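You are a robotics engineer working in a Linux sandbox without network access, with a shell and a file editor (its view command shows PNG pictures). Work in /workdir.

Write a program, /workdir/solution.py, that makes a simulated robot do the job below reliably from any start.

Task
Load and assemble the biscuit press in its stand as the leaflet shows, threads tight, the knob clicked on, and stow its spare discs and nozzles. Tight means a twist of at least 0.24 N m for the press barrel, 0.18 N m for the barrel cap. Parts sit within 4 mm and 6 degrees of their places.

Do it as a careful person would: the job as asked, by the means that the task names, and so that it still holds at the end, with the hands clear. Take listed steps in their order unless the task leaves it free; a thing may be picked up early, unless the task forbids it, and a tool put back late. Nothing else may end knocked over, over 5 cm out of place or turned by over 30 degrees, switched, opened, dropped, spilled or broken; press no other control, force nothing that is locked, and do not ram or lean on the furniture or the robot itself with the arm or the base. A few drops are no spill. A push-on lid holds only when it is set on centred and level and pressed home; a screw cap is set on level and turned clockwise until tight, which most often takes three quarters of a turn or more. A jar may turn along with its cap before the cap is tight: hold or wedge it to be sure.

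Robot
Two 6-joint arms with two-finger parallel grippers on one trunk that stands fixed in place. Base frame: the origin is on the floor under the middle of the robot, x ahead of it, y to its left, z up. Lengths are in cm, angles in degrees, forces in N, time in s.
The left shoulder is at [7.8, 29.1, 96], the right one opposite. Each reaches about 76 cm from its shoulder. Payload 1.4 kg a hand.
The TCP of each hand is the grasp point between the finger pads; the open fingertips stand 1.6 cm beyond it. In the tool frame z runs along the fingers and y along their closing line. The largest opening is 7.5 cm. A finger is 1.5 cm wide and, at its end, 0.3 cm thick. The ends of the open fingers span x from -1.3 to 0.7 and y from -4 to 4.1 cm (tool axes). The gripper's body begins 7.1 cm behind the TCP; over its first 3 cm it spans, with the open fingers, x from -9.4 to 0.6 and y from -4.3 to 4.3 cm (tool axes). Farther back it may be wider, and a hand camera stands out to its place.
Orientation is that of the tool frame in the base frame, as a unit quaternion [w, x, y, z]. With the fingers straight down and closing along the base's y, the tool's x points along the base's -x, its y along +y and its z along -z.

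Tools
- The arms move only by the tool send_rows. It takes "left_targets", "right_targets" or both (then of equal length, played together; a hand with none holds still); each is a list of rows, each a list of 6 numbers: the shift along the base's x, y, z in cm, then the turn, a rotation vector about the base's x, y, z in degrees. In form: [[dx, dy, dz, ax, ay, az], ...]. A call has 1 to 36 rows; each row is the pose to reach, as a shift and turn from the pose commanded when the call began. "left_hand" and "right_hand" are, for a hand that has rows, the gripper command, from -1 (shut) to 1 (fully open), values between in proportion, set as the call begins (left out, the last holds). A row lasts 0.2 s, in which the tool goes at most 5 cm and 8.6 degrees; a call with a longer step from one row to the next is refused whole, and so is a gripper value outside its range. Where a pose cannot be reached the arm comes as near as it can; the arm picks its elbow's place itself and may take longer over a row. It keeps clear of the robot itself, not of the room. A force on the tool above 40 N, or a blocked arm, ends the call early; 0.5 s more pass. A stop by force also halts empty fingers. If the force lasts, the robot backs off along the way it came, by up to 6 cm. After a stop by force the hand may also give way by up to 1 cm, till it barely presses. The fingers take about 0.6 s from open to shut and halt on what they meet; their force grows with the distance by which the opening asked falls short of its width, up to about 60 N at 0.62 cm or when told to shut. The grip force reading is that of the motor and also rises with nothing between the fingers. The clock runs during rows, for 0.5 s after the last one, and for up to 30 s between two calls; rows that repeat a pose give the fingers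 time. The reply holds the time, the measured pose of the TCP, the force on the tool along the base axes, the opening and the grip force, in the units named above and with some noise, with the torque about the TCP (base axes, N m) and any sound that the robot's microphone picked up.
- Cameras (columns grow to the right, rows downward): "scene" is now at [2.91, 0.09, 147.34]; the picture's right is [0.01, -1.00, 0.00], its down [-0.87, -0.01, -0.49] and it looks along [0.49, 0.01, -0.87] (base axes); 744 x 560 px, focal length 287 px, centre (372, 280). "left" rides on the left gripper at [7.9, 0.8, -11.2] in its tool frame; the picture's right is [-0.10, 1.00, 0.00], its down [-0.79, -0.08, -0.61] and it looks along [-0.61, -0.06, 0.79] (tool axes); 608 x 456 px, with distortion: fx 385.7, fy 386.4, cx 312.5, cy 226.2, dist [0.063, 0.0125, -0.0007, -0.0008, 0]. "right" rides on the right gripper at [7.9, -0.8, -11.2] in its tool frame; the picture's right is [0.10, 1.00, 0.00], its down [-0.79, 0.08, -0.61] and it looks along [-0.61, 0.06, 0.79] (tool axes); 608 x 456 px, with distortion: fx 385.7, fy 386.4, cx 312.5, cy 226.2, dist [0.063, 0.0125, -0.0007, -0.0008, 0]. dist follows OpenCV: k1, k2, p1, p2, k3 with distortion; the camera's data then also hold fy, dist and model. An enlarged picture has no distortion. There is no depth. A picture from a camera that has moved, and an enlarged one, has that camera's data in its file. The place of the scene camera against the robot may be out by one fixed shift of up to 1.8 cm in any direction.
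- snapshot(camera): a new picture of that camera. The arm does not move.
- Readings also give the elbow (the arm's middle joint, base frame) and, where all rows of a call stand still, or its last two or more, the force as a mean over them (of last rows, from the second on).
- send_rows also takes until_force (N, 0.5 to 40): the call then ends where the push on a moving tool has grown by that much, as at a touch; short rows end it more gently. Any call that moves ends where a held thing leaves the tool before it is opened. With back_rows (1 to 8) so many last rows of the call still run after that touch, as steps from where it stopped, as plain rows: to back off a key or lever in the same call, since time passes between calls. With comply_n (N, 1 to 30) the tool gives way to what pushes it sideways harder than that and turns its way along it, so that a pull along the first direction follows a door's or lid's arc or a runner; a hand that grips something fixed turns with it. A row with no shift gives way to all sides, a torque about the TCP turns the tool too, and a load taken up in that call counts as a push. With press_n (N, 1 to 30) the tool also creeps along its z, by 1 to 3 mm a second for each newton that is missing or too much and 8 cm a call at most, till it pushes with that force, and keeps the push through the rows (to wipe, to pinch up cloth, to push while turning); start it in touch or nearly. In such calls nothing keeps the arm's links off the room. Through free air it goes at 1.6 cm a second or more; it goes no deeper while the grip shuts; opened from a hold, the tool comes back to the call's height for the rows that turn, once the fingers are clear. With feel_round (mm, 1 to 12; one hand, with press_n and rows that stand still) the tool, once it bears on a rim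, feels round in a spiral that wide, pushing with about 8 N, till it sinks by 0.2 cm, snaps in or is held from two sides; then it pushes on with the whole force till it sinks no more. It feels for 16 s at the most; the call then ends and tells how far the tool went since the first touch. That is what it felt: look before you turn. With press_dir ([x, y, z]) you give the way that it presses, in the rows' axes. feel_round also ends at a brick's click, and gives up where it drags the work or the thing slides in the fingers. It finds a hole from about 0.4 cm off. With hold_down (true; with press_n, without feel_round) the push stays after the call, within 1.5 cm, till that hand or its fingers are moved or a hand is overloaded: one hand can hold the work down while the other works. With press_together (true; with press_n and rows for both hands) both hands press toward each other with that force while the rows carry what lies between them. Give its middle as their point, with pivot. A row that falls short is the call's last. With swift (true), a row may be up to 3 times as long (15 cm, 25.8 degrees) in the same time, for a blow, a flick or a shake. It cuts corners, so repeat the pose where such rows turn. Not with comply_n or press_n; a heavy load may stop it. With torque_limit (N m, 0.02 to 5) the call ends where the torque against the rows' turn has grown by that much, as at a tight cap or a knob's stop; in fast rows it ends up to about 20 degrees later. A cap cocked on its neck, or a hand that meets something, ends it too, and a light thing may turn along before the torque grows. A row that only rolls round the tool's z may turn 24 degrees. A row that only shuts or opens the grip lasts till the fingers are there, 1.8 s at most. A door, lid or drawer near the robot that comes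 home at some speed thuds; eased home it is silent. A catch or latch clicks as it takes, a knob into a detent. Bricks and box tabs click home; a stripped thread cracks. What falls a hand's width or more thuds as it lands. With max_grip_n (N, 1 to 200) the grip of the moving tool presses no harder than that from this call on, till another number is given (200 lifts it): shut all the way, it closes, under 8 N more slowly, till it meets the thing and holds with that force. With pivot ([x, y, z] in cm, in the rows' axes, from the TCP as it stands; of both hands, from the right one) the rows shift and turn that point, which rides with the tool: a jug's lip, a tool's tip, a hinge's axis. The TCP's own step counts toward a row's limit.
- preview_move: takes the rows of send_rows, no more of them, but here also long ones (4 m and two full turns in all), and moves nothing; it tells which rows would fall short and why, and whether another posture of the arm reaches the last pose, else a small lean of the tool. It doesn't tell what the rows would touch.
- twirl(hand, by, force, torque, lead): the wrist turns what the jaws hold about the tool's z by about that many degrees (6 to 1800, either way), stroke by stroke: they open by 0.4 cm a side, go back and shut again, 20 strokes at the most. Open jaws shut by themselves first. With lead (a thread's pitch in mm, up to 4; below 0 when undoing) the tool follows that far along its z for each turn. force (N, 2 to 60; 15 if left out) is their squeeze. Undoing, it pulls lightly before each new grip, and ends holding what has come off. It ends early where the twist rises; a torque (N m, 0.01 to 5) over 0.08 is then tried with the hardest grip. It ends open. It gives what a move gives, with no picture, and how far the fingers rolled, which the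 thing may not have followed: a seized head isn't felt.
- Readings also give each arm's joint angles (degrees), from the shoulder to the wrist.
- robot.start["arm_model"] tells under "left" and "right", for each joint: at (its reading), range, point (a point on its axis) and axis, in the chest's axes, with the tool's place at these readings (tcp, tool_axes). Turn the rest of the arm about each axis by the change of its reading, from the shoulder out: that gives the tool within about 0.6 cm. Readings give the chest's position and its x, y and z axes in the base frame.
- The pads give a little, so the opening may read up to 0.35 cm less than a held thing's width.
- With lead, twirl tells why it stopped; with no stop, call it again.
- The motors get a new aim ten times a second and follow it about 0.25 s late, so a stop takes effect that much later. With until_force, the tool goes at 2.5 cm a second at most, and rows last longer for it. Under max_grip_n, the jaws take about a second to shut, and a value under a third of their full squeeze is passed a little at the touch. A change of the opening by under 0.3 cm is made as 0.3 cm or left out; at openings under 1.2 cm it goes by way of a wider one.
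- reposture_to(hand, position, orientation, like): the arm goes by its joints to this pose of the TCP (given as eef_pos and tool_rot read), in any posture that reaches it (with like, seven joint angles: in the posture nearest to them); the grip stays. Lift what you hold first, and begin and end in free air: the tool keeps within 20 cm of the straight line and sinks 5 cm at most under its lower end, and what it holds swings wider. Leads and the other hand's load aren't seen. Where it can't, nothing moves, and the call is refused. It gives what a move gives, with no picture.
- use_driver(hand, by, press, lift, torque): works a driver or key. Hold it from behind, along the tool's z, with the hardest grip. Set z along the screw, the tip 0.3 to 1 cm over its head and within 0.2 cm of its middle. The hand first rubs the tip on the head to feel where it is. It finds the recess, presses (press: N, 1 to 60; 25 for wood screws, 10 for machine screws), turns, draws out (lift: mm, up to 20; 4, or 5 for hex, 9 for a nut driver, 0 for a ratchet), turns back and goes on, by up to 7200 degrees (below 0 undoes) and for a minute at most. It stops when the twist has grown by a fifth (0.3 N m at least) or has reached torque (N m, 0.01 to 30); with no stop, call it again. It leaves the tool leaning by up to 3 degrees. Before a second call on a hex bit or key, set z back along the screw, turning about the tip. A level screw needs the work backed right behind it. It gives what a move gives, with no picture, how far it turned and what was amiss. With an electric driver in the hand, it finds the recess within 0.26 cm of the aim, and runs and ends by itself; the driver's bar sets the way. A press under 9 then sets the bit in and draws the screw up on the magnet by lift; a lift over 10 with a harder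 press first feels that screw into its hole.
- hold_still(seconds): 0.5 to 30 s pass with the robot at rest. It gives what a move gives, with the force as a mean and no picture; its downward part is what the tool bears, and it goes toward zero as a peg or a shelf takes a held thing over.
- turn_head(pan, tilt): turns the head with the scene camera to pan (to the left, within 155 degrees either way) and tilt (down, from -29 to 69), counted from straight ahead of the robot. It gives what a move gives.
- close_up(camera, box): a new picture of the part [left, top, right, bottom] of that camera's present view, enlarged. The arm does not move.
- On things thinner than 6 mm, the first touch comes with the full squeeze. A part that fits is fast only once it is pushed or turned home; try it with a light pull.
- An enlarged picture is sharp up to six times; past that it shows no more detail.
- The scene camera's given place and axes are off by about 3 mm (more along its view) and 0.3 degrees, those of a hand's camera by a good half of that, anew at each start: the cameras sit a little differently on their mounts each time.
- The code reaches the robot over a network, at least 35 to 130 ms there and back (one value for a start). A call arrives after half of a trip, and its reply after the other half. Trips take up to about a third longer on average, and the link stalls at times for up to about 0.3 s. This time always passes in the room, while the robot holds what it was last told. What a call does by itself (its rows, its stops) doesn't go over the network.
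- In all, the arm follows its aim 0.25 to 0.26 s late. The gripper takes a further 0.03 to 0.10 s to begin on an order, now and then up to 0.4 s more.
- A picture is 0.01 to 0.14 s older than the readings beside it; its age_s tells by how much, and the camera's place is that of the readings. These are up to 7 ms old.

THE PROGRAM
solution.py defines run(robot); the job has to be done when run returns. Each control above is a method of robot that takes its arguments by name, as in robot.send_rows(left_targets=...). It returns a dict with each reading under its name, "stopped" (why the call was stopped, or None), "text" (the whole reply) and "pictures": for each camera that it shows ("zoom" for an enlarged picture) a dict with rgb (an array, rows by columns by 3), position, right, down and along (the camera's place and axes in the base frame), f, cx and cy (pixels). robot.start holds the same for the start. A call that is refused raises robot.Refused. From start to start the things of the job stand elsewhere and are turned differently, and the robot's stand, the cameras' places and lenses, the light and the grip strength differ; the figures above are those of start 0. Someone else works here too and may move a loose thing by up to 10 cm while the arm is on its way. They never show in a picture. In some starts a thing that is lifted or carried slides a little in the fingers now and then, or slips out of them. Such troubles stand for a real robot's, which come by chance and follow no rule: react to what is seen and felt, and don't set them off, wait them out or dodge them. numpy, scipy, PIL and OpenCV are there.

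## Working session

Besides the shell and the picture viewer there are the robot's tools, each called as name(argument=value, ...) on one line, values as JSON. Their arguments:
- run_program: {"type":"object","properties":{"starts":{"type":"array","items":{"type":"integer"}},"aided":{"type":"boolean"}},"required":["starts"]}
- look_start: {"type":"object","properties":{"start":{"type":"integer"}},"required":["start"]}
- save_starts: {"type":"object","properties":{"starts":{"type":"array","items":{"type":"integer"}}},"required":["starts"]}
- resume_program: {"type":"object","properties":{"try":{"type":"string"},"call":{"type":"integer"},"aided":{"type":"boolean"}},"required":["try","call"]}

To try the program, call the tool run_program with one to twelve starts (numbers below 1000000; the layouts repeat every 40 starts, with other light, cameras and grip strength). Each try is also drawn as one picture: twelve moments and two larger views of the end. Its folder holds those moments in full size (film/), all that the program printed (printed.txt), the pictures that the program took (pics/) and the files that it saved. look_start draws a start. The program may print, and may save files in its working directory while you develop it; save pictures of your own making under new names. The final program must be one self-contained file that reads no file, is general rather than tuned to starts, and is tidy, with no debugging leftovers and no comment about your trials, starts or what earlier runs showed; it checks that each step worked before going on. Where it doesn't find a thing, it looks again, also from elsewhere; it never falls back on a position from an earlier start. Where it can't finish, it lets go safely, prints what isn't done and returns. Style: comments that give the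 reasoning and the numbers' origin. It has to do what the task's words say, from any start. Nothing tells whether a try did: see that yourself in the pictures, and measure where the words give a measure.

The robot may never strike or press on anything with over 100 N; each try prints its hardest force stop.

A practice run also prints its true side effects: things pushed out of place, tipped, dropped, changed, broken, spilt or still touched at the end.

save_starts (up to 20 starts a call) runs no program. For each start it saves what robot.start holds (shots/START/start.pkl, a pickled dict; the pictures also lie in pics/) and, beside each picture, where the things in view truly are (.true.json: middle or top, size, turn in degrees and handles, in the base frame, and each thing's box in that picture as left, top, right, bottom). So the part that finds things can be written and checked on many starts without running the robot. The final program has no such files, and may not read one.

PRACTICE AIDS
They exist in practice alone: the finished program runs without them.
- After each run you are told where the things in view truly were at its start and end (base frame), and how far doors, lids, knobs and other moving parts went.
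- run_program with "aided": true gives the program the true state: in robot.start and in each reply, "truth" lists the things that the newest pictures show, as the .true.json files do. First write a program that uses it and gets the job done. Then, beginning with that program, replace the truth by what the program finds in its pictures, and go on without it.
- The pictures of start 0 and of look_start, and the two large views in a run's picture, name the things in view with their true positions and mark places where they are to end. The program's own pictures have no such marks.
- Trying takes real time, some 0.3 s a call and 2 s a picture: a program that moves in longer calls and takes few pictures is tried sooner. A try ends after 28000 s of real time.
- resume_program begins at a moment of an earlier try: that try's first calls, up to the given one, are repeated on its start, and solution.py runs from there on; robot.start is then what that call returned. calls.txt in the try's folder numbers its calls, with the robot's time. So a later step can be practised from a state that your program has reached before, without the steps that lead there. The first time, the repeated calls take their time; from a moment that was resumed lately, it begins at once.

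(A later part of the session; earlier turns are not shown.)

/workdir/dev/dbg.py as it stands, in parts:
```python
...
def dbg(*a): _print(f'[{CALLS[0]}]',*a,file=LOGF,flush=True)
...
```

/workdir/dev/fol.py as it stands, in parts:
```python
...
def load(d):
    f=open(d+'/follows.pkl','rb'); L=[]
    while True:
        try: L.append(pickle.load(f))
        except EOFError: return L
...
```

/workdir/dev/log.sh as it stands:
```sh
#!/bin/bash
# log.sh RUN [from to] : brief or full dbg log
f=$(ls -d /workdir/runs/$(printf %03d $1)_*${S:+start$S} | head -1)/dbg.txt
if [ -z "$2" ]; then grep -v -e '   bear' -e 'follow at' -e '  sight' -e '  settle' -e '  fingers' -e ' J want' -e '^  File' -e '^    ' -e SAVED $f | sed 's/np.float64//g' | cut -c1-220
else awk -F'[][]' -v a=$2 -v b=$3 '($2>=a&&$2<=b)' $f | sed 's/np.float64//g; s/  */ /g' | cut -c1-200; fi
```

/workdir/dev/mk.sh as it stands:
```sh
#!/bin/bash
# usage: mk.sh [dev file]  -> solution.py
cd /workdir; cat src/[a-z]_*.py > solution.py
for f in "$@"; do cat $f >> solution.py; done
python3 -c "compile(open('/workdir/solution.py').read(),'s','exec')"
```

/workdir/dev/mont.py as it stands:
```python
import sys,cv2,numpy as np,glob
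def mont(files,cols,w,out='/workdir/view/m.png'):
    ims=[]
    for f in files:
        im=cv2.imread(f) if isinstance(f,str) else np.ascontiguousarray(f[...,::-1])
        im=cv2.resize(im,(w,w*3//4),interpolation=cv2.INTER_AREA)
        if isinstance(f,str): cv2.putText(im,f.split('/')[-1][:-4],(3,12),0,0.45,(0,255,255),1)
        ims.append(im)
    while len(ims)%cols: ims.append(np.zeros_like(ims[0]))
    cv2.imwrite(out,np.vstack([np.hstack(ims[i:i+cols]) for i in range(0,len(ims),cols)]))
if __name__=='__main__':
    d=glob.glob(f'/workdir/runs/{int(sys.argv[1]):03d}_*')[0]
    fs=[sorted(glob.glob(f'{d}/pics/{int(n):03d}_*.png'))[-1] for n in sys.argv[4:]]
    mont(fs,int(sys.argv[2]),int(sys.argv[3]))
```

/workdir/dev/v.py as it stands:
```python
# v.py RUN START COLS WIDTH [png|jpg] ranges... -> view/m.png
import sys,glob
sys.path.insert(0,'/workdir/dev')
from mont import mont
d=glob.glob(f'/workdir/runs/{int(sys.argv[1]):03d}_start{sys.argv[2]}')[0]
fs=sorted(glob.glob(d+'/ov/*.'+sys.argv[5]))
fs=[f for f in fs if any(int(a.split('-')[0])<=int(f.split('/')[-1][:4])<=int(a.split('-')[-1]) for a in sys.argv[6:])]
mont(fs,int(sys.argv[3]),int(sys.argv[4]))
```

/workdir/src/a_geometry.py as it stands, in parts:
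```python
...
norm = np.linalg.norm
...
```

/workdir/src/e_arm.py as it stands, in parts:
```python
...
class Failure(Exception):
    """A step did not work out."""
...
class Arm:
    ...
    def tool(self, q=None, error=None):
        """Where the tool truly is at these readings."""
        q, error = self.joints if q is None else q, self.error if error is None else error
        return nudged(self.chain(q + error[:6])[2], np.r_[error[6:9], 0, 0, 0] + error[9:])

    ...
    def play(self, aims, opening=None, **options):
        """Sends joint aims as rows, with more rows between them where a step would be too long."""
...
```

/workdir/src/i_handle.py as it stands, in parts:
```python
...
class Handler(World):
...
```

```bash
cd /workdir; cat > dev/drop.py <<'EOF'

# ---- drop harness ----
DROP=dict(armed=False,done=set(),rng=None,p=0.5)
_pk=Handler.pick
def pk(self,part,grasp):
    _pk(self,part,grasp)
    if DROP['rng'] is None: DROP['rng']=np.random.default_rng(int(abs(sum(self.link.robot.start['left_joint angles']))*1000))
    DROP['armed']=part.name not in DROP['done'] and DROP['rng'].random()<DROP['p']; DROP['done'].add(part.name)
Handler.pick=pk
_fo=Arm.follow
def fo(self,path,*a,**k):
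    if DROP['armed'] and self.load and norm((self.tool(path[-1])-self.tool())[:3,3])>8:
        DROP['armed']=False; r=DROP['rng']; pts=np.array([self.joints,*path]); u=r.uniform(0.1,0.75)*(len(pts)-1); i=int(u)
        q=pts[i]+(u-i)*(pts[i+1]-pts[i])+np.r_[0,0,0,r.uniform(-9,9,2),0]
        _fo(self,[*pts[1:i+1],q]); dbg('DROP',self.load.name,'at',(self.tool()@self.hold)[:3,3].round(1))
        self.play([self.aim]*3,self.opening+1.5,max_grip_n=200); self.play([self.aim]*8,0)
        raise Failure('test drop')
    return _fo(self,path,*a,**k)
Arm.follow=fo
EOF
dev/mk.sh dev/dbg.py dev/exp11.py dev/drop.py
```

```text
(no output)
```

run_program(starts=[1,6,7], aided=true)

```text
start 1: the program ran to its end; ended at 2753 s after 771 calls; force stops 0; side effects: none; picture: runs/052_start1/film.png
truly, at the start (base frame, cm): press stand middle [49.5, -2.2, 74.9], turned -102.0 degrees; six-sided end ring middle [32.3, 18.6, 73.8], turned -115.0 degrees; pattern disc middle [39.7, -21.3, 75.4], turned -76.0 degrees; pattern disc middle [43.5, -27.8, 76.4], turned -76.0 degrees; pattern disc middle [39.2, -28.9, 76.4], turned -76.0 degrees; chilled dough roll middle [32.7, 5.4, 75.9], turned 81.0 degrees; plunger middle [48.5, 17.3, 77.6], turned 163.0 degrees; piping nozzle middle [33.2, -9.8, 74.9], turned 10.0 degrees; piping nozzle middle [39.3, -8.5, 74.9], turned 8.0 degrees; press barrel middle [55.5, 27.6, 75.3], turned 158.0 degrees; barrel cap middle [41.2, 34.7, 73.7], turned 164.0 degrees; plunger knob middle [33.1, 28.0, 74.4], turned 79.0 degrees; saucer middle [32.7, 5.4, 73.6], turned 81.0 degrees; drying block middle [40.6, -25.0, 74.4], turned -76.0 degrees; leaflet middle [67.9, -1.0, 86.3], turned -90.0 degrees; pineapple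 biscuit middle [32.3, 48.6, 74.5], turned -70.0 degrees
truly, at the end (base frame, cm): press stand middle [49.4, -2.2, 74.9], turned -103.0 degrees; six-sided end ring middle [51.3, 6.2, 78.4], turned 179.0 degrees; pattern disc middle [51.3, 6.0, 78.5], turned 168.0 degrees; pattern disc middle [43.5, -27.8, 76.4], turned -76.0 degrees; pattern disc middle [39.2, -28.9, 76.4], turned -76.0 degrees; chilled dough roll middle [35.4, -7.0, 74.7], turned 171.0 degrees; plunger middle [48.5, 17.3, 77.6], turned 163.0 degrees; piping nozzle middle [33.0, -10.3, 74.9], turned 6.0 degrees; piping nozzle middle [39.3, -8.5, 74.9], turned 8.0 degrees; press barrel middle [52.4, 10.8, 76.7], turned 38.0 degrees; barrel cap middle [41.2, 34.7, 73.7], turned 164.0 degrees; plunger knob middle [33.1, 28.0, 74.4], turned 79.0 degrees; pineapple biscuit middle [32.3, 48.6, 74.5], turned -70.0 degrees; pineapple biscuit middle [32.3, 54.5, 74.5], turned -110.0 degrees; pineapple biscuit middle [38.2, 48.6, 74.5], turned 170.0 degrees; pineapple biscuit middle [32.3, 60.4, 74.5], turned -150.0 degrees
At the ring: test drop.
At the red disc: test drop.
At the red disc: no hand can take the red disc where it lies.
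At the dough: test drop.
At the barrel: the barrel is nowhere to be seen.
At the barrel: the barrel is nowhere to be seen.
At the barrel: the barrel is nowhere to be seen.
At the barrel: the barrel is nowhere to be seen.
At the barrel: the barrel is nowhere to be seen.
At the barrel: the barrel is nowhere to be seen.
Not done: barrel, dough, plunger, cap, knob, blue disc, yellow disc, first nozzle, second nozzle.

start 6: the program ran to its end; ended at 1373 s after 599 calls; force stops 0; side effects: press dough broken; picture: runs/052_start6/film.png
truly, at the start (base frame, cm): press stand middle [49.6, 11.9, 74.9], turned -92.0 degrees; six-sided end ring middle [41.5, 34.6, 73.8], turned 179.0 degrees; pattern disc middle [43.9, -3.7, 75.4], turned -90.0 degrees; pattern disc middle [45.9, -11.0, 76.4], turned -90.0 degrees; pattern disc middle [41.5, -11.0, 76.4], turned -90.0 degrees; chilled dough roll middle [32.5, 8.6, 75.9], turned 115.0 degrees; plunger middle [31.6, 42.1, 77.6], turned -155.0 degrees; piping nozzle middle [49.6, -17.3, 74.9], turned -178.0 degrees; piping nozzle middle [54.1, -22.0, 74.9], turned -37.0 degrees; press barrel middle [41.0, 45.8, 75.3], turned 105.0 degrees; barrel cap middle [50.5, 33.2, 73.7], turned -45.0 degrees; plunger knob middle [59.3, 38.9, 74.4], turned -77.0 degrees; saucer middle [32.5, 8.6, 73.6], turned 115.0 degrees; pineapple biscuit middle [32.4, 58.6, 74.5], turned -70.0 degrees; pineapple biscuit middle [38.2, 58.6, 74.5], turned 170.0 degrees; drying block middle [43.8, -7.5, 74.4], turned -90.0 degrees
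truly, at the end (base frame, cm): press stand middle [49.6, 11.9, 74.9], turned -92.0 degrees; six-sided end ring middle [49.9, 17.7, 76.0], turned -35.0 degrees; pattern disc middle [50.0, 17.7, 75.8], turned -117.0 degrees; pattern disc middle [45.9, -11.0, 76.4], turned -90.0 degrees; pattern disc middle [41.5, -11.0, 76.4], turned -90.0 degrees; chilled dough roll middle [33.4, 7.6, 75.9], turned 119.0 degrees; plunger middle [31.6, 42.1, 77.6], turned -155.0 degrees; piping nozzle middle [49.6, -17.3, 74.9], turned -178.0 degrees; piping nozzle middle [54.1, -22.0, 74.9], turned -37.0 degrees; press barrel middle [49.9, 17.7, 81.0], turned 121.0 degrees; barrel cap middle [50.5, 33.1, 73.7], turned -45.0 degrees; plunger knob middle [59.3, 38.9, 74.4], turned -77.0 degrees; pineapple biscuit middle [33.2, 59.0, 74.5], turned -71.0 degrees; pineapple biscuit middle [38.2, 58.6, 74.5], turned 170.0 degrees; pineapple biscuit middle [32.3, 64.5, 74.5], turned -110.0 degrees; biscuit sheet middle [35.3, 64.5, 73.4], turned -90.0 degrees
At the red disc: test drop.
At the barrel: test drop.
At the dough: the fingers did not close on the dough.
At the dough: the fingers did not close on the dough.
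At the dough: the fingers did not close on the dough.
At the dough: the fingers did not close on the dough.
At the dough: the fingers did not close on the dough.
At the dough: the fingers did not close on the dough.
Not done: dough, plunger, cap, knob, blue disc, yellow disc, first nozzle, second nozzle.

start 7: the program ran to its end; ended at 1374 s after 612 calls; force stops 0; side effects: none; picture: runs/052_start7/film.png
truly, at the start (base frame, cm): press stand middle [49.6, 3.5, 74.9], turned -91.0 degrees; six-sided end ring middle [55.8, 27.7, 73.8], turned 41.0 degrees; pattern disc middle [50.8, -16.9, 75.4], turned -81.0 degrees; chilled dough roll middle [35.9, 13.0, 75.9], turned 89.0 degrees; plunger middle [36.9, 31.5, 77.6], turned -122.0 degrees; piping nozzle middle [36.1, 3.4, 74.9], turned 84.0 degrees; piping nozzle middle [36.7, -26.3, 74.9], turned 90.0 degrees; press barrel middle [39.6, 22.4, 75.3], turned 15.0 degrees; barrel cap middle [49.1, 39.6, 73.7], turned -122.0 degrees; plunger knob middle [39.7, 44.5, 74.4], turned 19.0 degrees; drying block middle [51.4, -20.7, 74.4], turned -81.0 degrees; saucer middle [35.9, 13.0, 73.6], turned 89.0 degrees; leaflet middle [67.7, -2.8, 86.3], turned -91.0 degrees; pineapple biscuit middle [37.4, 53.6, 74.5], turned -70.0 degrees; pineapple biscuit middle [43.2, 53.6, 74.5], turned 170.0 degrees
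truly, at the end (base frame, cm): press stand middle [49.6, 3.5, 74.9], turned -91.0 degrees; six-sided end ring middle [49.7, 9.4, 76.0], turned -151.0 degrees; pattern disc middle [49.6, 9.4, 75.8], turned -58.0 degrees; pattern disc middle [53.9, -23.8, 76.4], turned -81.0 degrees; pattern disc middle [49.6, -24.5, 76.4], turned -81.0 degrees; chilled dough roll middle [49.7, 9.3, 78.5], turned -27.0 degrees; plunger middle [46.2, 37.4, 74.2], turned 46.0 degrees; piping nozzle middle [36.1, 3.4, 74.9], turned 84.0 degrees; piping nozzle middle [36.7, -26.3, 74.9], turned 90.0 degrees; press barrel middle [49.7, 9.4, 81.0], turned -49.0 degrees; barrel cap middle [49.1, 39.6, 73.7], turned -122.0 degrees; plunger knob middle [39.7, 44.5, 74.4], turned 19.0 degrees; pineapple biscuit middle [37.4, 53.6, 74.5], turned -70.0 degrees; pineapple biscuit middle [37.4, 59.5, 74.5], turned -110.0 degrees; pineapple biscuit middle [43.2, 53.6, 74.5], turned 170.0 degrees; biscuit sheet middle [40.3, 59.5, 73.4], turned -90.0 degrees
At the ring: test drop.
At the red disc: test drop.
At the dough: the left arm was stopped: stopped in row 30 (left hand): the held thing left the tool; the commanded pose is now the measured one.
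At the dough: the left arm was stopped: stopped in row 18 (left hand): the held thing left the tool; the commanded pose is now the measured one.
At the plunger: test drop.
At the plunger: the fingers did not close on the plunger.
At the plunger: no hand can take the plunger where it lies.
At the plunger: no hand can take the plunger where it lies.
At the plunger: no hand can take the plunger where it lies.
At the plunger: no hand can take the plunger where it lies.
Not done: plunger, cap, knob, blue disc, yellow disc, first nozzle, second nozzle.
```

```bash
cd /workdir; S=1 dev/log.sh 52 | grep -v "^.[0-9]*. lower\|stroke\|gauge\|turning_range" | cut -c1-260 | head -70
```

```text
[19] {'stand': [50.2, -1.4, 75.7], 'drying block': [41.5, -24.4, 75.2], 'saucer': [33.5, 6.1, 74.4], 'ring': [32.9, 19.3, 74.6], 'cap': [41.8, 35.4, 74.6], 'barrel': [55.9, 28.2, 76.4], 'dough': [33.5, 6.1, 76.6], 'plung
[21] find_missing [] 0.0s
[33] take ('left', (0.8), 'tilt', (8.0)) 0.3s
[34] DROP ring at [44.1 11.6 79.6]
[36] PRINT At the ring: test drop.
[44]   fallen ring 19s [((0.6), (0.81), [44.2, 10.6, 75.1], 0), ((0.6), (0.81), [44.2, 10.6, 75.2], 1), ((0.6), (0.79), [44.3, 10.6, 75.0], 1)]
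[44]   fallen ring 15s [((0.8), (0.8), [44.3, 10.7, 75.0], 1), ((0.79), (0.79), [44.4, 10.7, 74.8], 1), ((0.79), (0.79), [44.3, 10.7, 75.0], 1)]
[44]   fallen ring 19s [((0.25), (0.81), [44.4, 10.7, 74.9], 2), ((0.25), (0.81), [44.4, 10.7, 74.9], 2), ((0.25), (0.81), [44.2, 10.6, 75.3], 2)]
[44]   fallen ring 27s [((0.81), (0.81), [44.5, 10.7, 74.8], 0), ((0.8), (0.8), [44.5, 10.7, 74.8], 0), ((0.78), (0.78), [44.5, 10.7, 74.8], 0)]
[44] look_round {'stand': [50, -1, 76], 'drying': [42, -24, 75], 'saucer': [33, 6, 74], 'ring': [44, 11, 75], 'cap': [42, 35, 75], 'barrel': [56, 28, 76], 'dough': [33, 6, 77], 'plunge': [49, 18, 78], 'knob': [34, 29, 75
[48]   fallen ring 23s [((0.69), (0.69), [44.3, 10.7, 74.7], 0), ((0.69), (0.69), [44.3, 10.7, 74.7], 0), ((0.69), (0.69), [44.3, 10.7, 74.7], 0)]
[52] SEEK ring [[44.0, 12.0, 76.0], [44.0, 11.0, 75.0]] -> ([44.3, 10.5, 74.6], 'tilt', 0, 'hd', -17) 23s d ring[43.8, 10.0, 73.8]y-147t0
[52] find_missing [] 23.2s
[60] take ('left', (1.0), 'tilt', (8.0)) 0.3s
[84] seated? ring (array([ 0.06, -0.07, -0.06]), (2.0)) 
[84] DONE ring t=209 d ring[50.7, 3.4, 76.0]y138t0
[86] find_missing [] 0.0s
[100] take ('right', (1.6), 'tilt', (23.0)) 0.4s
[101] DROP red disc at [50.9 -9.1 81.2]
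[103] PRINT At the red disc: test drop.
[111]   fallen red disc 2s [((0.66), (0.66), [48.6, -8.1, 77.3], 38), ((0.64), (0.65), [49.4, -8.2, 76.1], 37), ((0.63), (0.64), [48.5, -8.1, 77.5], 40)]
[111]   fallen red disc 2s [((0.65), (0.8), [46.6, 45.5, 76.2], 53), ((0.59), (0.68), [53.7, 45.7, 76.1], 55), ((0.59), (0.73), [46.8, 45.5, 76.2], 54)]
[111]   fallen red disc 3s [((0.69), (0.69), [49.3, -8.2, 76.3], 37), ((0.67), (0.67), [49.3, -8.2, 76.3], 37), ((0.66), (0.66), [48.3, -8.0, 77.7], 39)]
[111]   fallen red disc 2s [((0.55), (0.62), [53.6, 45.5, 76.3], 56), ((0.5), (0.77), [44.4, 48.1, 76.2], 56), ((0.45), (0.7), [44.4, 48.2, 76.0], 57)]
[111] look_round {'stand': [50, -1, 76], 'drying': [42, -24, 75], 'saucer': [33, 6, 74], 'cap': [42, 35, 75], 'barrel': [56, 28, 76], 'dough': [33, 6, 77], 'plunge': [49, 18, 78], 'knob': [34, 29, 75], 'red di': [49, -8,
[114] seated? ring (array([ 0.03, -0.02,  0.04]), (0.6)) 
[118]   fallen red disc 6s [((0.36), (0.36), [49.0, -8.2, 76.4], 14), ((0.35), (0.35), [49.0, -8.2, 76.4], 17), ((0.35), (0.35), [49.8, -8.2, 75.9], 58)]
[122] SEEK red disc [[51.0, -9.0, 76.0], [49.0, -8.0, 76.0]] -> ([49.0, -8.1, 76.7], 'tilt', 15, 'hd', 142) 6s n disc[48.2, -8.8, 76.0]y78t164 n disc[43.5, -27.8, 76.4]y-76t93 n disc[39.2, -28.9, 76.4]y-76t93
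[122] find_missing [] 6.2s
[122] PRINT At the red disc: no hand can take the red disc where it lies.
[130] look_round {'stand': [50, -1, 76], 'drying': [42, -24, 75], 'saucer': [34, 6, 74], 'cap': [42, 35, 75], 'barrel': [56, 28, 76], 'dough': [33, 6, 77], 'plunge': [49, 18, 78], 'knob': [34, 29, 75], 'red di': [49, -8,
[133] seated? ring (array([ 0.02, -0.03,  0.05]), (0.6)) 
[137]   fallen red disc 6s [((0.29), (0.34), [49.1, -8.4, 76.7], 37), ((0.29), (0.34), [49.1, -8.4, 76.7], 36), ((0.29), (0.35), [49.0, -8.3, 76.6], 13)]
[139]   fallen red disc 6s [((0.35), (0.35), [49.0, -8.2, 76.4], 18), ((0.35), (0.35), [49.1, -7.9, 77.6], 25), ((0.35), (0.35), [49.1, -7.9, 77.6], 26)]
[143] SEEK red disc [[49.0, -8.0, 77.0]] -> ([48.9, -7.9, 77.0], 'tilt', 22, 'hd', 135) 12s n disc[48.2, -8.8, 76.0]y78t164 n disc[43.5, -27.8, 76.4]y-76t93 n disc[39.2, -28.9, 76.4]y-76t93
[143] find_missing [] 11.8s
[162] take ('left', (3.3), 'tilt', (8.0)) 0.4s
[181] seated? red disc (array([-0.01,  0.01,  0.1 ]), (0.1)) [0.33]
[181] DONE red disc t=416 n disc[50.7, 3.4, 75.8]y170t180 n disc[43.5, -27.8, 76.4]y-76t93 n disc[39.2, -28.9, 76.4]y-76t93
[183] find_missing [] 0.0s
[217] take ('left', (0.6), 'tilt', (15.0)) 3.6s
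[264] seated? barrel (array([ 0.11,  0.03, -0.03]), (0.6)) 
[345] TEXT send_rows stopped in row 6 (left hand): the torque grew by the amount asked; the commanded pose is now the measured one ["left joints allow a turn about the tool's z of: [160.0, -80.0]", 'stopped in row 6 (lef
[352] seated? barrel (array([ 0.2 ,  0.11, -0.4 ]), (0.4)) 
[354] seated? barrel (array([-0.23,  0.29,  0.24]), (1.8)) 
[356] seated? barrel (array([-0.08,  0.05, -0.22]), (0.4)) 
[356] DONE barrel t=786 barrel[50.7, 3.4, 81.0]y-89t0 el cap[41.2, 34.7, 73.7]y164t0
[358] find_missing [] 0.0s
[367] take ('left', (1.3), 'tilt', (23.0)) 0.5s
[368] DROP dough at [36.9 -0.4 90.4]
[369] TEXT send_rows None ["left joints allow a turn about the tool's z of: [30.0, -50.0]", 'heard: thud']
[370] PRINT At the dough: test drop.
[378]   fallen dough 5s [((0.93), (0.93), [36.3, -6.4, 75.4], 90), ((0.93), (0.93), [36.3, -6.4, 75.4], 90), ((0.9), (0.9), [36.0, -6.4, 76.0], 90)]
[378]   fallen dough 3s [((0.13), (0.95), [36.3, -6.5, 75.3], 95), ((0.12), (0.95), [35.4, -6.4, 77.3], 97), ((0.09), (0.83), [35.8, -6.6, 76.4], 68)]
[378]   fallen dough 6s [((0.92), (0.92), [36.2, -6.4, 75.6], 91), ((0.9), (0.9), [36.2, -6.4, 75.6], 91), ((0.9), (0.9), [36.2, -6.4, 75.6], 89)]
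[378]   fallen dough 4s [((0.07), (0.16), [59.6, 7.4, 75.9], 83), ((0.06), (0.15), [58.1, 8.0, 79.2], 39), ((0.05), (0.15), [59.8, 9.1, 77.1], 42)]
[378] look_round {'stand': [50, -1, 76], 'drying': [42, -24, 75], 'saucer': [33, 6, 74], 'cap': [42, 35, 75], 'dough': [36, -6, 75], 'plunge': [49, 18, 78], 'knob': [34, 29, 75], 'blue d': [40, -28, 77], 'yellow': [44, -
[381] seated? barrel (array([-0.15,  0.39,  0.23]), (2.2)) 
[383] seated? barrel (array([-0.69, -0.02,  0.45]), (3.7)) 
[387]   fallen barrel 13s [((0.22), (0.25), [67.8, -27.4, 79.3], 56), ((0.22), (0.24), [68.1, -28.7, 78.0], 119), ((0.21), (0.36), [56.4, 4.8, 77.9], 9)]
[389]   fallen barrel 15s [((0.38), (0.42), [54.4, -5.1, 77.5], 51), ((0.38), (0.4), [52.8, 1.1, 79.3], 10), ((0.36), (0.36), [54.5, -4.4, 78.2], 46)]
[395] SEEK barrel [[51.0, 4.0, 82.0]] -> None 29s barrel[50.7, 3.5, 81.0]y-86t0 el cap[41.2, 34.7, 73.7]y164t0
[398]   fallen dough 11s [((0.78), (0.78), [36.1, -6.4, 75.5], 82), ((0.75), (0.77), [36.0, -6.4, 75.5], 98), ((0.75), (0.77), [36.0, -6.4, 75.5], 82)]
[402] SEEK dough [[37.0, -0.0, 76.0], [36.0, -6.0, 75.0]] -> ([36.1, -6.2, 75.6], 'tilt', 90, 'hd', -100) 11s h roll[35.4, -7.0, 74.7]y171t92
[405]   fallen barrel 6s [((0.08), (0.12), [24.2, 3.9, 78.1], 19), ((0.07), (0.09), [24.8, 8.4, 77.4], 169), ((0.07), (0.11), [23.6, 8.4, 78.5], 28)]
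[408]   fallen barrel 5s [((0.07), (0.12), [23.6, -6.6, 78.9], 23), ((0.06), (0.11), [23.9, -6.6, 78.7], 19), ((0.05), (0.11), [27.9, 8.3, 78.8], 140)]
[411]   fallen barrel 5s [((0.07), (0.09), [26.4, 12.8, 79.8], 140), ((0.06), (0.17), [20.8, 26.5, 77.8], 60), ((0.05), (0.08), [23.3, 24.1, 79.1], 42)]
[414]   fallen barrel 4s [((0.11), (0.13), [25.3, -12.4, 78.2], 60), ((0.06), (0.11), [23.7, -22.0, 80.1], 162), ((0.05), (0.12), [23.4, -20.9, 79.3], 25)]
[417]   fallen barrel 5s [((0.19), (0.24), [37.0, 65.3, 77.1], 69), ((0.19), (0.21), [36.5, 61.5, 78.7], 61), ((0.19), (0.19), [36.7, 62.9, 77.7], 120)]
[420]   fallen barrel 4s [((0.09), (0.13), [28.3, -30.8, 79.1], 20), ((0.05), (0.08), [26.6, -30.4, 80.1], 1), ((0.05), (0.08), [26.3, -31.7, 79.7], 166)]
```

View /workdir/runs/052_start1/film.png

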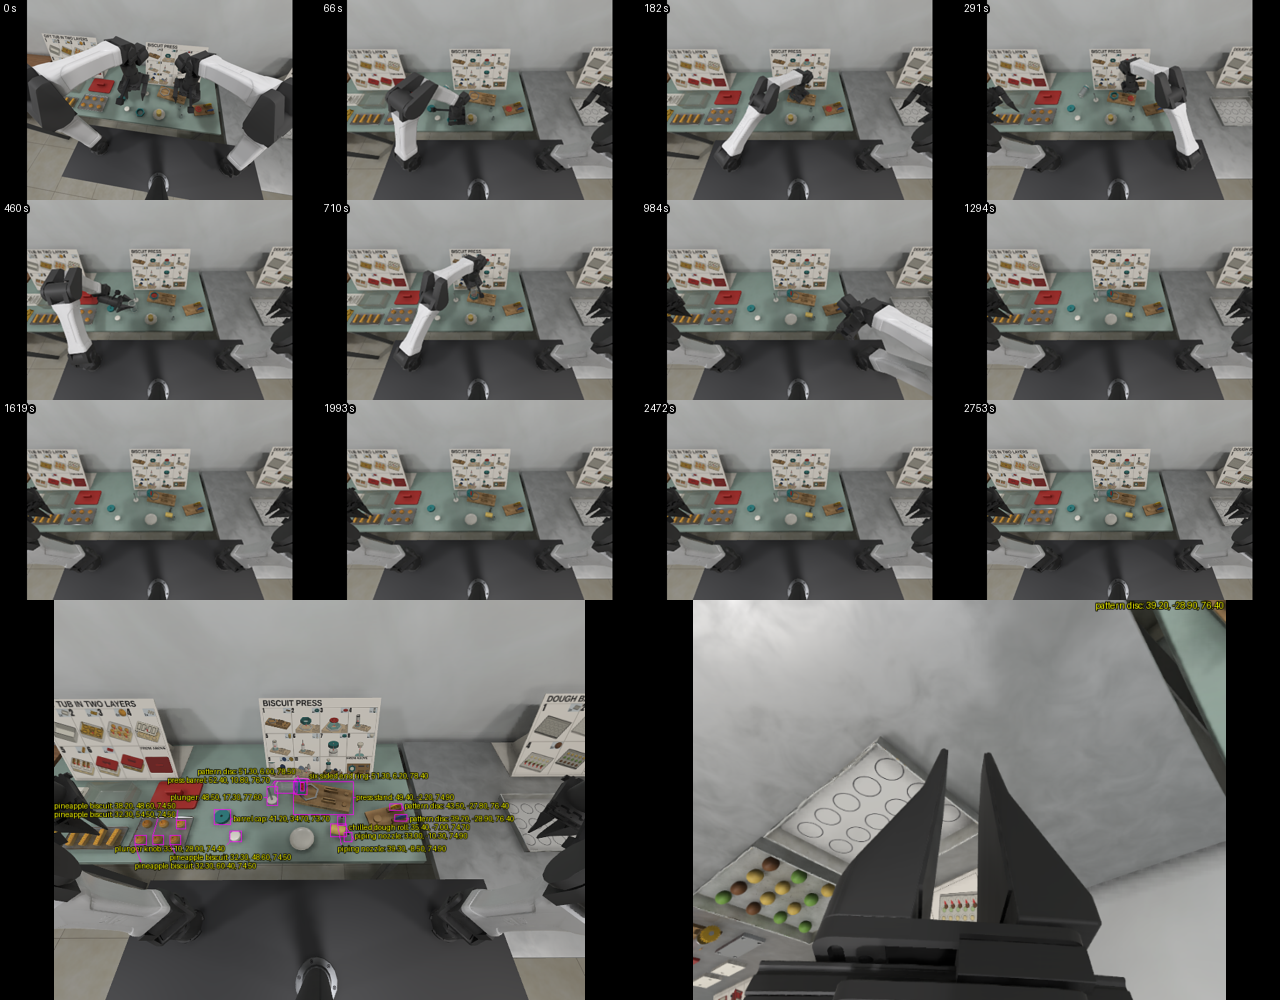

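```bash
cd /workdir; S=1 dev/log.sh 52 350 384 | grep "sight" | cut -c1-190; python3 dev/v.py 52 1 3 600 jpg 352-356 381-383
```

```text
[352] sight stand True sc 0.80 0.80/0.80 col 0.95 seen 155 cam [-0.01 -0.13 -0.08 -0.17 0.04 0.17] body [ 0.01 0.05 0. 0. 0. -0.39]
[352] sight barrel True sc 0.37 0.37/0.37 col 0.66 seen 56 cam [-0.03 -0.01 0.01 0.01 0.01 0.01] body [ 0.25 0.07 -0.4 -0.26 -0.34 0.22]
[354] sight stand True sc 0.67 0.67/0.67 col 0.91 seen 170 cam [-0.01 0.05 -0.01 -0.12 -0.19 0.21] body [-0.03 -0.02 -0. 0. 0. -0.28]
[354] sight barrel True sc 0.34 0.34/0.31 col 0.68 seen 59 cam [ 0.01 -0.01 -0.01 -0.01 0. -0.01] body [-0.04 0.1 0.25 -1.25 -1.27 0.03]
[356] sight stand True sc 0.80 0.80/0.80 col 0.94 seen 94 cam [ 0.08 -0.02 -0.03 0.17 0.12 -0.07] body [-0.02 -0.01 0. -0. -0. 0.14]
[356] sight barrel True sc 0.50 0.50/0.51 col 0.60 seen 28 cam [ 0. -0.01 0.01 0.01 0. 0. ] body [-0.01 0.04 -0.22 -0.08 -0.43 -0.05]
[361] sight dough True sc 0.74 0.32/0.74 col 0.97 seen 15 cam [ 0.01 -0.02 -0.4 0.11 -0.04 -0.01] body [-0.6 -0.32 0.03 -0.11 -0.02 -0.03]
[364] sight dough True sc 0.77 0.77/0.77 col 0.96 seen 18 cam [-0.07 -0. -0. -0.02 -0.28 -0.01] body [-0.01 0.02 -0. 0.01 0.28 -0.33]
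[379] sight stand False sc 0.00 0.00/0.00 col 0.60 seen 0 cam [0. 0. 0. 0. 0. 0.] body [0. 0. 0. 0. 0. 0.]
[381] sight stand True sc 0.72 0.72/0.72 col 0.90 seen 134 cam [-0.07 0. -0.03 -0.14 -0.21 -0.14] body [ 0.02 0.01 -0. 0. 0. 0.14]
[381] sight barrel True sc 0.41 0.41/0.41 col 0.72 seen 38 cam [ 0.01 -0.01 -0.01 -0.01 0. -0. ] body [-0.04 0.07 0.23 -2.13 -0.71 -0.06]
[383] sight stand True sc 0.77 0.77/0.77 col 0.95 seen 203 cam [ 0.05 0.08 -0.06 -0.06 -0.05 0.06] body [-0.03 -0.04 0. 0. 0. -0.02]
[383] sight barrel True sc 0.38 0.38/0.40 col 0.70 seen 46 cam [ 0.02 0. -0.01 -0.01 0.01 -0.01] body [-0.15 0.03 0.46 0.33 -3.64 -0.04]
```

View /workdir/view/m.png

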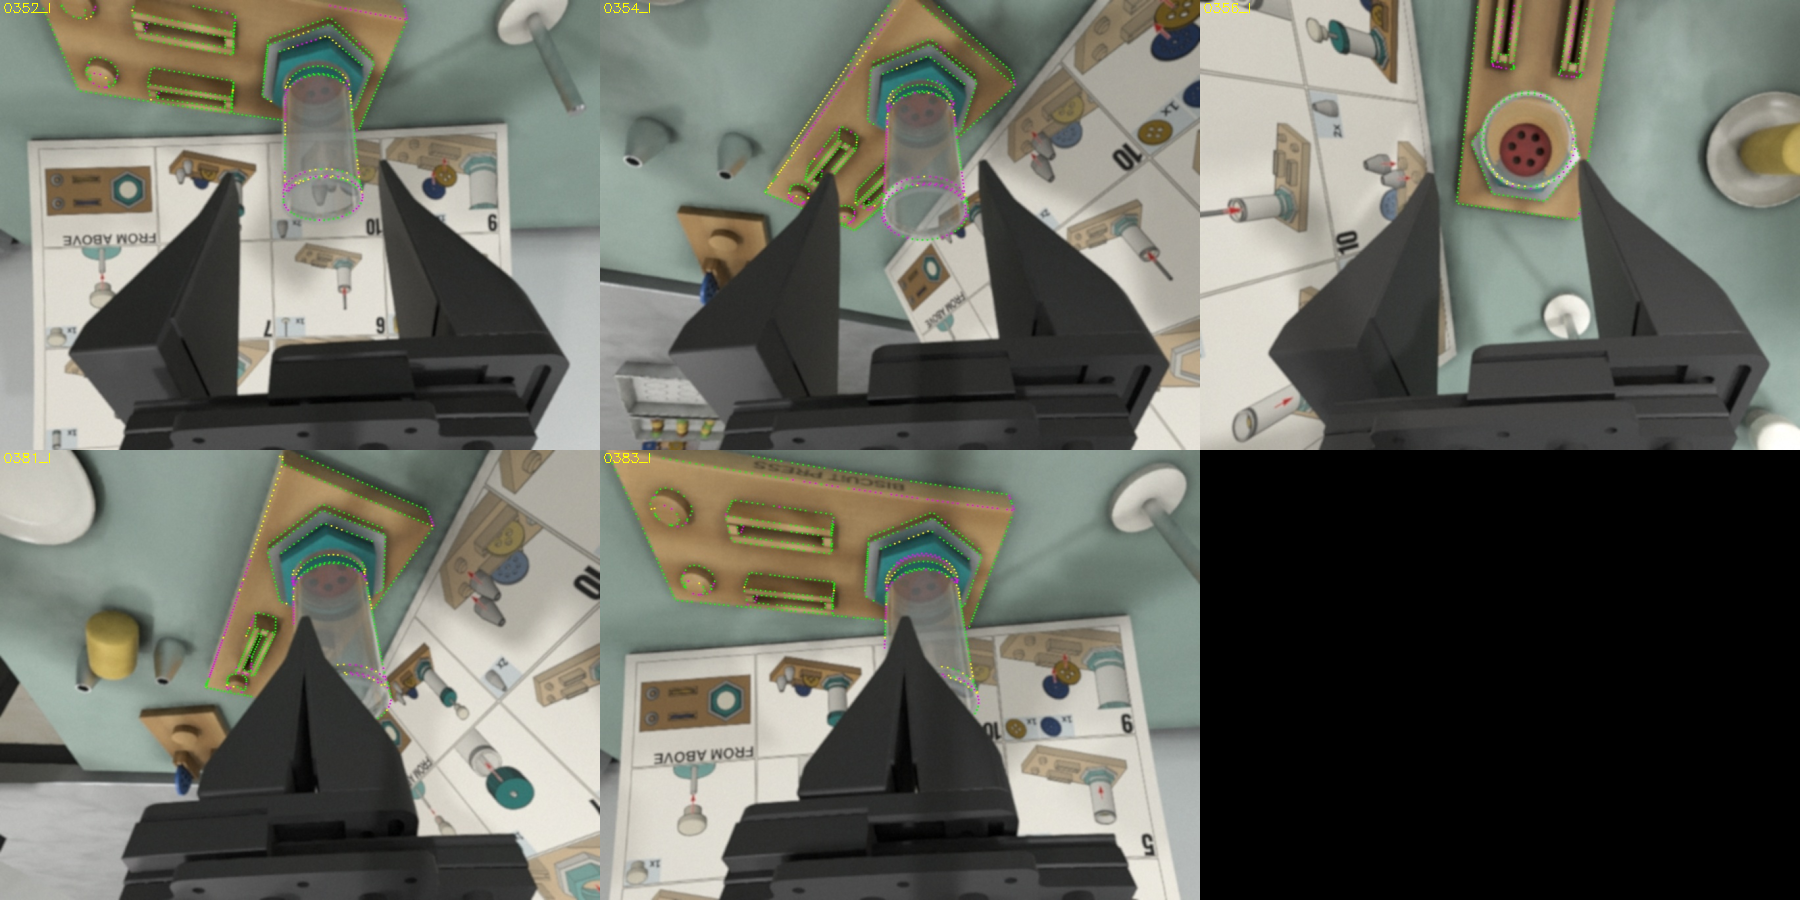

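```bash
cd /workdir; S=6 dev/log.sh 52 | grep -v "^.[0-9]*. lower\|stroke\|gauge\|turning_range\|  fallen\|look_round\|find_missing" | cut -c1-230 | head -24; c=$(grep -n "PRINT At the dough" runs/052_start6/dbg.txt | head -1 | sed 's/.*\[\([0-9]*\)\].*/\1/'); S=6 dev/log.sh 52 $((c-14)) $((c+1)) | cut -c1-170; grep "fingers 0 -> [23]" runs/05[02]*/dbg.txt runs/049*/dbg.txt | cut -c1-70 | head -40
```

```text
[19] {'stand': [50.1, 10.8, 74.8], 'drying block': [44.2, -8.6, 74.3], 'saucer': [33.0, 7.6, 73.5], 'ring': [42.0, 33.6, 73.7], 'cap': [51.1, 32.2, 73.7], 'barrel': [41.8, 44.9, 74.9], 'dough': [33.0, 7.6, 75.7], 'plunge
[33] take ('left', (0.2), 'tilt', (0.0)) 0.3s
[53] seated? ring (array([0.  , 0.04, 0.1 ]), (1.1)) 
[53] DONE ring t=108 d ring[49.9, 17.7, 76.0]y-32t0
[65] take ('left', (0.0), 'tilt', (0.0)) 0.3s
[66] DROP red disc at [43.6 -1.6 78.2]
[68] PRINT At the red disc: test drop.
[79] seated? ring (array([-0.05,  0.05,  0.17]), (0.9)) 
[88] SEEK red disc [[44.0, -2.0, 75.0], [42.0, -0.0, 74.0]] -> ([42.5, -0.1, 73.8], 'tilt', 21, 'hd', 99) 4s n disc[42.1, 1.0, 73.9]y-101t19 n disc[45.9, -11.0, 76.4]y-90t93 n disc[41.5, -11.0, 76.4]y-90t93
[100] take ('left', (1.0), 'tilt', (15.0)) 0.3s
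[120] seated? red disc (array([0.05, 0.06, 0.07]), (0.2)) [0.32]
[120] DONE red disc t=238 n disc[50.0, 17.7, 75.8]y-115t0 n disc[45.9, -11.0, 76.4]y-90t93 n disc[41.5, -11.0, 76.4]y-90t93
[138] DROP barrel at [50.6 31.3 79.1]
[140] PRINT At the barrel: test drop.
[156] SEEK barrel [[51.0, 31.0, 75.0], [50.0, 37.0, 75.0]] -> ([50.0, 37.5, 75.9], 'tilt', 102, 'hd', 93) 9s barrel[49.4, 38.2, 76.2]y155t102 el cap[50.5, 33.1, 73.7]y-45t0
[188] take ('left', (0.0), 'tilt', (0.0)) 4.4s
[260] seated? barrel (array([-0.13, -0.11, -0.1 ]), (1.0)) 
[314] TEXT send_rows stopped in row 5 (left hand): the torque grew by the amount asked; the commanded pose is now the measured one ["left joints allow a turn about the tool's z of: [210.0, -30.0]", 'stopped in row 5 (lef
[320] seated? barrel (array([-0.12, -0.08, -0.1 ]), (1.2)) 
[320] DONE barrel t=676 barrel[49.9, 17.7, 81.0]y121t0 el cap[50.5, 33.1, 73.7]y-45t0
[332] PRINT At the dough: the fingers did not close on the dough.
[346] seated? barrel (array([ 0.02,  0.07, -0.14]), (0.7)) 
[382] PRINT At the dough: the fingers did not close on the dough.
[396] seated? barrel (array([ 0.02,  0.08, -0.15]), (0.7)) 
[318] fingers 5.6000000000000005 -> 5.55 0.2
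[320] sight stand True sc 0.79 0.79/0.79 col 0.88 seen 35 cam [-0.04 0.02 -0.07 0.07 0.02 0.03] body [ 0.04 -0.03 0. 0. 0. -0.13]
[320] sight barrel True sc 0.40 0.40/0.40 col 0.48 seen 58 cam [-0. 0. 0. -0. 0.01 0. ] body [ 0.05 -0.03 -0.09 0.33 -1.14 -0.09]
[320] seated? barrel (array([-0.12, -0.08, -0.1 ]), (1.2)) 
[320] DONE barrel t=676 barrel[49.9, 17.7, 81.0]y121t0 el cap[50.5, 33.1, 73.7]y-45t0
[320] SAVED barrel
[322] find_missing [] 0.0s
[323] fingers 5.5 -> 5.55 0.1
[325] sight dough True sc 0.75 0.75/0.76 col 0.96 seen 23 cam [-0.03 -0.02 -0.18 0.38 -0.23 0. ] body [-0.06 -0.35 0.01 -0.33 0.2 -1.75]
[328] settle 3 calls, miss [-0.02 0.02 -0.22] [ 0.23 0.26 -0.16]
[330] sight dough True sc 0.76 0.76/0.76 col 0.97 seen 24 cam [-0.04 -0.04 0.12 0.31 -0.28 0. ] body [-0.08 -0.02 -0.01 -0.35 0.3 -1.45]
[331] settle 1 calls, miss [ 0.03 -0.08 -0. ] [-0.08 0.09 -0.11]
[332] fingers 0 -> 2.29 20.3
[332] PRINT At the dough: the fingers did not close on the dough.
runs/050_start0/dbg.txt:[242]   fingers 0 -> 2.77 7.1
runs/050_start0/dbg.txt:[420]   fingers 0 -> 3.46 23.1
runs/050_start0/dbg.txt:[568]   fingers 0 -> 2.41 22.6
runs/050_start0/dbg.txt:[603]   fingers 0 -> 2.38 22.7
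runs/050_start17/dbg.txt:[246]   fingers 0 -> 2.89 4.3
runs/050_start19/dbg.txt:[242]   fingers 0 -> 2.9 4.4
runs/050_start19/dbg.txt:[418]   fingers 0 -> 3.45 22.6
runs/050_start19/dbg.txt:[555]   fingers 0 -> 2.38 22.6
runs/050_start19/dbg.txt:[586]   fingers 0 -> 2.35 22.8
runs/050_start22/dbg.txt:[309]   fingers 0 -> 3.0 3.1
runs/050_start31/dbg.txt:[240]   fingers 0 -> 2.92 4.5
runs/050_start31/dbg.txt:[408]   fingers 0 -> 3.45 26.4
runs/050_start31/dbg.txt:[457]   fingers 0 -> 3.5 26.6
runs/050_start31/dbg.txt:[628]   fingers 0 -> 2.37 21.7
runs/050_start31/dbg.txt:[661]   fingers 0 -> 2.39 25.7
runs/050_start38/dbg.txt:[324]   fingers 0 -> 2.79 6.4
runs/052_start1/dbg.txt:[366]   fingers 0 -> 2.92 4.3
runs/052_start6/dbg.txt:[332]   fingers 0 -> 2.29 20.3
runs/052_start6/dbg.txt:[382]   fingers 0 -> 2.45 3.2
runs/052_start6/dbg.txt:[437]   fingers 0 -> 2.42 3.7
runs/052_start6/dbg.txt:[488]   fingers 0 -> 2.42 4.5
runs/052_start6/dbg.txt:[540]   fingers 0 -> 2.39 4.3
runs/052_start6/dbg.txt:[590]   fingers 0 -> 2.39 4.3
runs/052_start7/dbg.txt:[317]   fingers 0 -> 3.07 2.9
runs/052_start7/dbg.txt:[366]   fingers 0 -> 3.02 2.7
runs/052_start7/dbg.txt:[388]   fingers 0 -> 3.07 2.2
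runs/052_start7/dbg.txt:[419]   fingers 0 -> 2.73 7.1
runs/052_start7/dbg.txt:[441]   fingers 0 -> 2.68 6.9
runs/049_start19/dbg.txt:[212]   fingers 0 -> 2.9 3.9
runs/049_start19/dbg.txt:[401]   fingers 0 -> 3.46 22.2
runs/049_start19/dbg.txt:[524]   fingers 0 -> 2.37 22.5
runs/049_start2/dbg.txt:[230]   fingers 0 -> 2.86 5.1
runs/049_start2/dbg.txt:[418]   fingers 0 -> 3.46 22.6
runs/049_start2/dbg.txt:[575]   fingers 0 -> 2.37 23.2
runs/049_start2/dbg.txt:[607]   fingers 0 -> 2.39 22.3
runs/049_start3/dbg.txt:[266]   fingers 0 -> 3.01 2.9
runs/049_start3/dbg.txt:[326]   fingers 0 -> 3.06 3.0
runs/049_start3/dbg.txt:[547]   fingers 0 -> 3.44 20.7
runs/049_start3/dbg.txt:[781]   fingers 0 -> 2.41 21.6
runs/049_start3/dbg.txt:[808]   fingers 0 -> 2.39 20.7
```

```bash
cd /workdir; S=7 dev/log.sh 52 | grep -v "^.[0-9]*. lower\|stroke\|turning_range\|  fallen\|look_round\|find_missing" | cut -c1-230 | head -50
```

```text
[19] {'stand': [50.4, 3.6, 75.5], 'drying block': [52.3, -20.6, 75.0], 'saucer': [36.7, 13.1, 74.2], 'ring': [56.4, 27.8, 74.4], 'cap': [49.7, 39.7, 74.4], 'barrel': [40.2, 22.5, 75.7], 'dough': [36.7, 13.1, 76.5], 'plun
[33] take ('left', (0.2), 'tilt', (0.0)) 0.3s
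[34] DROP ring at [53.4 25.5 76.6]
[36] PRINT At the ring: test drop.
[52] SEEK ring [[54.0, 26.0, 76.0], [53.0, 24.0, 74.0]] -> ([53.0, 24.5, 74.4], 'tilt', 0, 'hd', 95) 21s d ring[52.6, 24.2, 73.8]y77t0
[62] take ('left', (0.2), 'tilt', (0.0)) 0.3s
[76] gauge ring True sc 0.58 load [-5.74  0.03  2.36] d ring[49.8, 9.3, 76.0]y-151t1
[79] seated? ring (array([ 0.05, -0.02,  0.09]), (1.0)) 
[79] DONE ring t=195 d ring[49.8, 9.3, 76.0]y-151t0
[98] take ('right', (2.1), 'tilt', (30.0)) 0.4s
[99] DROP red disc at [ 54.8 -13.8  80. ]
[101] PRINT At the red disc: test drop.
[112] seated? ring (array([ 0.04, -0.01,  0.07]), (0.4)) 
[120] SEEK red disc [[55.0, -14.0, 76.0], [57.0, -13.0, 74.0]] -> ([56.7, -12.7, 74.4], 'tilt', 16, 'hd', -172) 5s n disc[56.3, -12.9, 73.9]y-86t162 n disc[53.9, -23.8, 76.4]y-81t93 n disc[49.6, -24.5, 76.4]y-81t93
[133] take ('right', (6.9), 'tilt', (30.0)) 0.3s
[143] gauge red disc True sc 0.71 load [-5.66 -0.05  4.32] n disc[49.7, 9.2, 77.5]y-58t179 n disc[53.9, -23.8, 76.4]y-81t93 n disc[49.6, -24.5, 76.4]y-81t93
[150] seated? red disc (array([0.  , 0.04, 0.1 ]), (0.6)) [0.39]
[150] DONE red disc t=323 n disc[49.7, 9.3, 75.8]y-57t180 n disc[53.9, -23.8, 76.4]y-81t93 n disc[49.6, -24.5, 76.4]y-81t93
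[187] take ('left', (0.0), 'tilt', (0.0)) 4.2s
[195] gauge barrel True sc 0.33 load [-5.66  0.1   4.66] d ring[49.8, 9.3, 76.0]y-151t0 barrel[49.8, 9.2, 82.9]y-36t1 el cap[49.1, 39.6, 73.7]y-122t0
[209] gauge barrel True sc 0.33 load [-5.91 -0.05  3.95] d ring[49.8, 9.3, 76.0]y-151t0 barrel[49.7, 9.5, 82.2]y-36t0 el cap[49.1, 39.6, 73.7]y-122t0
[220] gauge barrel True sc 0.30 load [-5.82 -0.09  4.18] d ring[49.8, 9.3, 76.0]y-151t0 barrel[49.6, 9.3, 82.3]y-37t1 el cap[49.1, 39.6, 73.7]y-122t0
[232] gauge barrel True sc 0.28 load [-5.69 -0.05  3.86] d ring[49.7, 9.2, 76.4]y-151t0 barrel[49.6, 9.3, 82.0]y-37t0 el cap[49.1, 39.6, 73.7]y-122t0
[239] seated? barrel (array([ 0.15,  0.05, -0.23]), (1.6)) 
[301] TEXT send_rows stopped in row 6 (left hand): the torque grew by the amount asked; the commanded pose is now the measured one ["left joints allow a turn about the tool's z of: [190.0, -40.0]", 'stopped in row 6 (lef
[307] seated? barrel (array([-0.16, -0.06, -0.04]), (0.9)) 
[307] DONE barrel t=657 barrel[49.7, 9.3, 81.0]y-52t0 el cap[49.1, 39.6, 73.7]y-122t0
[318] take ('left', (0.5), 'tilt', (8.0)) 0.5s
[319] TEXT send_rows stopped in row 30 (left hand): the held thing left the tool; the commanded pose is now the measured one ["left joints allow a turn about the tool's z of: [10.0, -60.0]", 'stopped in row 30 (left hand
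[320] PRINT At the dough: the left arm was stopped: stopped in row 30 (left hand): the held thing left the tool; the commanded pose is now the measured one.
[331] seated? dough None 
[333] seated? dough None 
[335] seated? barrel (array([-0.13,  0.03,  0.3 ]), (1.3)) 
[353] SEEK dough [[50.0, 10.0, 76.0], [50.0, 9.0, 79.0]] -> ([51.1, 9.4, 88.1], 'tilt', 36, 'hd', -7) 38s h roll[50.4, 9.2, 87.3]y-75t38
[389] take ('left', (0.5), 'tilt', (8.0)) 3.9s
[390] TEXT send_rows stopped in row 18 (left hand): the held thing left the tool; the commanded pose is now the measured one ["left joints allow a turn about the tool's z of: [80.0, -150.0]", 'stopped in row 18 (left han
[391] PRINT At the dough: the left arm was stopped: stopped in row 18 (left hand): the held thing left the tool; the commanded pose is now the measured one.
[402] seated? barrel (array([ 0.03,  0.02, -0.23]), (0.6)) 
[410] SEEK dough [[51.0, 16.0, 76.0], [49.0, 17.0, 74.0]] -> ([47.7, 16.9, 75.4], 'tilt', 90, 'hd', 17) 7s h roll[47.3, 16.8, 74.7]y106t92
[442] take ('left', (5.8), 'tilt', (45.0)) 7.4s
[468] gauge dough True sc 0.41 load [-5.69 -0.02 10.85] h roll[49.8, 9.1, 86.2]y-29t180
[471] seated? dough (array([0., 0., 0.]), (0.0)) 
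[471] DONE dough t=1040 h roll[49.8, 9.1, 78.5]y-29t180
[484] take ('left', (0.8), 'tilt', (15.0)) 0.3s
[485] DROP plunger at [51.  13.5 87.6]
[486] TEXT send_rows None ["left joints allow a turn about the tool's z of: [40.0, -200.0]", 'heard: thud']
[487] PRINT At the plunger: test drop.
[503] SEEK plunger [[51.0, 14.0, 76.0], [47.0, 37.0, 75.0]] -> ([58.5, 6.2, 76.5], 'tilt', 138, 'hd', 60) 7s lunger[46.2, 37.4, 74.2]y46t100 r knob[39.7, 44.5, 74.4]y19t0
[521] PRINT At the plunger: the fingers did not close on the plunger.
[541] SEEK plunger [[58.0, 9.0, 77.0]] -> ([61.0, 13.0, 73.4], 'tilt', 97, 'hd', 82) 9s lunger[46.2, 37.4, 74.2]y46t100 r knob[39.7, 44.5, 74.4]y19t0
```

```bash
cd /workdir; ls dev; grep -l -i dough dev/exp*.py; for r in runs/0[23]*; do if grep -q -i "dough" $r/printed.txt 2>/dev/null; then echo "$r $(wc -l < $r/printed.txt)"; fi; done | head -20; sed -n '330,334p' runs/052_start6/calls.txt | cut -c1-600; sed -n '317p' runs/052_start7/calls.txt | cut -c1-600
```

```text
an1.py
an10.py
an11.py
an12.py
an13.py
an14.py
an15.py
an16.py
an17.py
an18.py
an19.py
an2.pkl
an2.py
an20.py
an21.py
an22.py
an23.py
an24.py
an25.py
an26.py
an27.py
an28.py
an3.py
an4.pkl
an4.py
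an5.py
an6.py
an7.pkl
an7.py
an8.py
an9.py
bar.py
bar2.py
base0.py
chart.py
dbg.py
draw.py
drop.py
ed.py
exp1.py
exp10.py
exp11.py
exp12.py
exp13.py
exp14.py
exp15.py
exp16.py
exp17.py
exp18.py
exp19.py
exp2.py
exp3.py
exp4.py
exp5.py
exp6.py
exp7.py
exp8.py
exp9.py
fol.npy
fol.py
fol2.py
fol3.py
fol4.py
guard.py
hb.py
hues.pkl
ins.py
kin0.py
knobfit.py
lib.py
log.sh
mk.sh
models0.py
mont.py
ov.py
plans.py
red.py
rests.py
resume.txt
ringz.py
slot.py
surv.py
v.py
why.py
zoomfit.py
dev/exp1.py
dev/exp11.py
dev/exp16.py
dev/exp18.py
runs/030_start1 6
runs/031_start1 6
runs/032_start1 6
runs/037_start1 14
330 694.9 s snapshot
331 696.6 s send_rows
332 700.8 s send_rows
333 702.3 s send_rows
334 703.7 s send_rows
317 671.6 s send_rows
```

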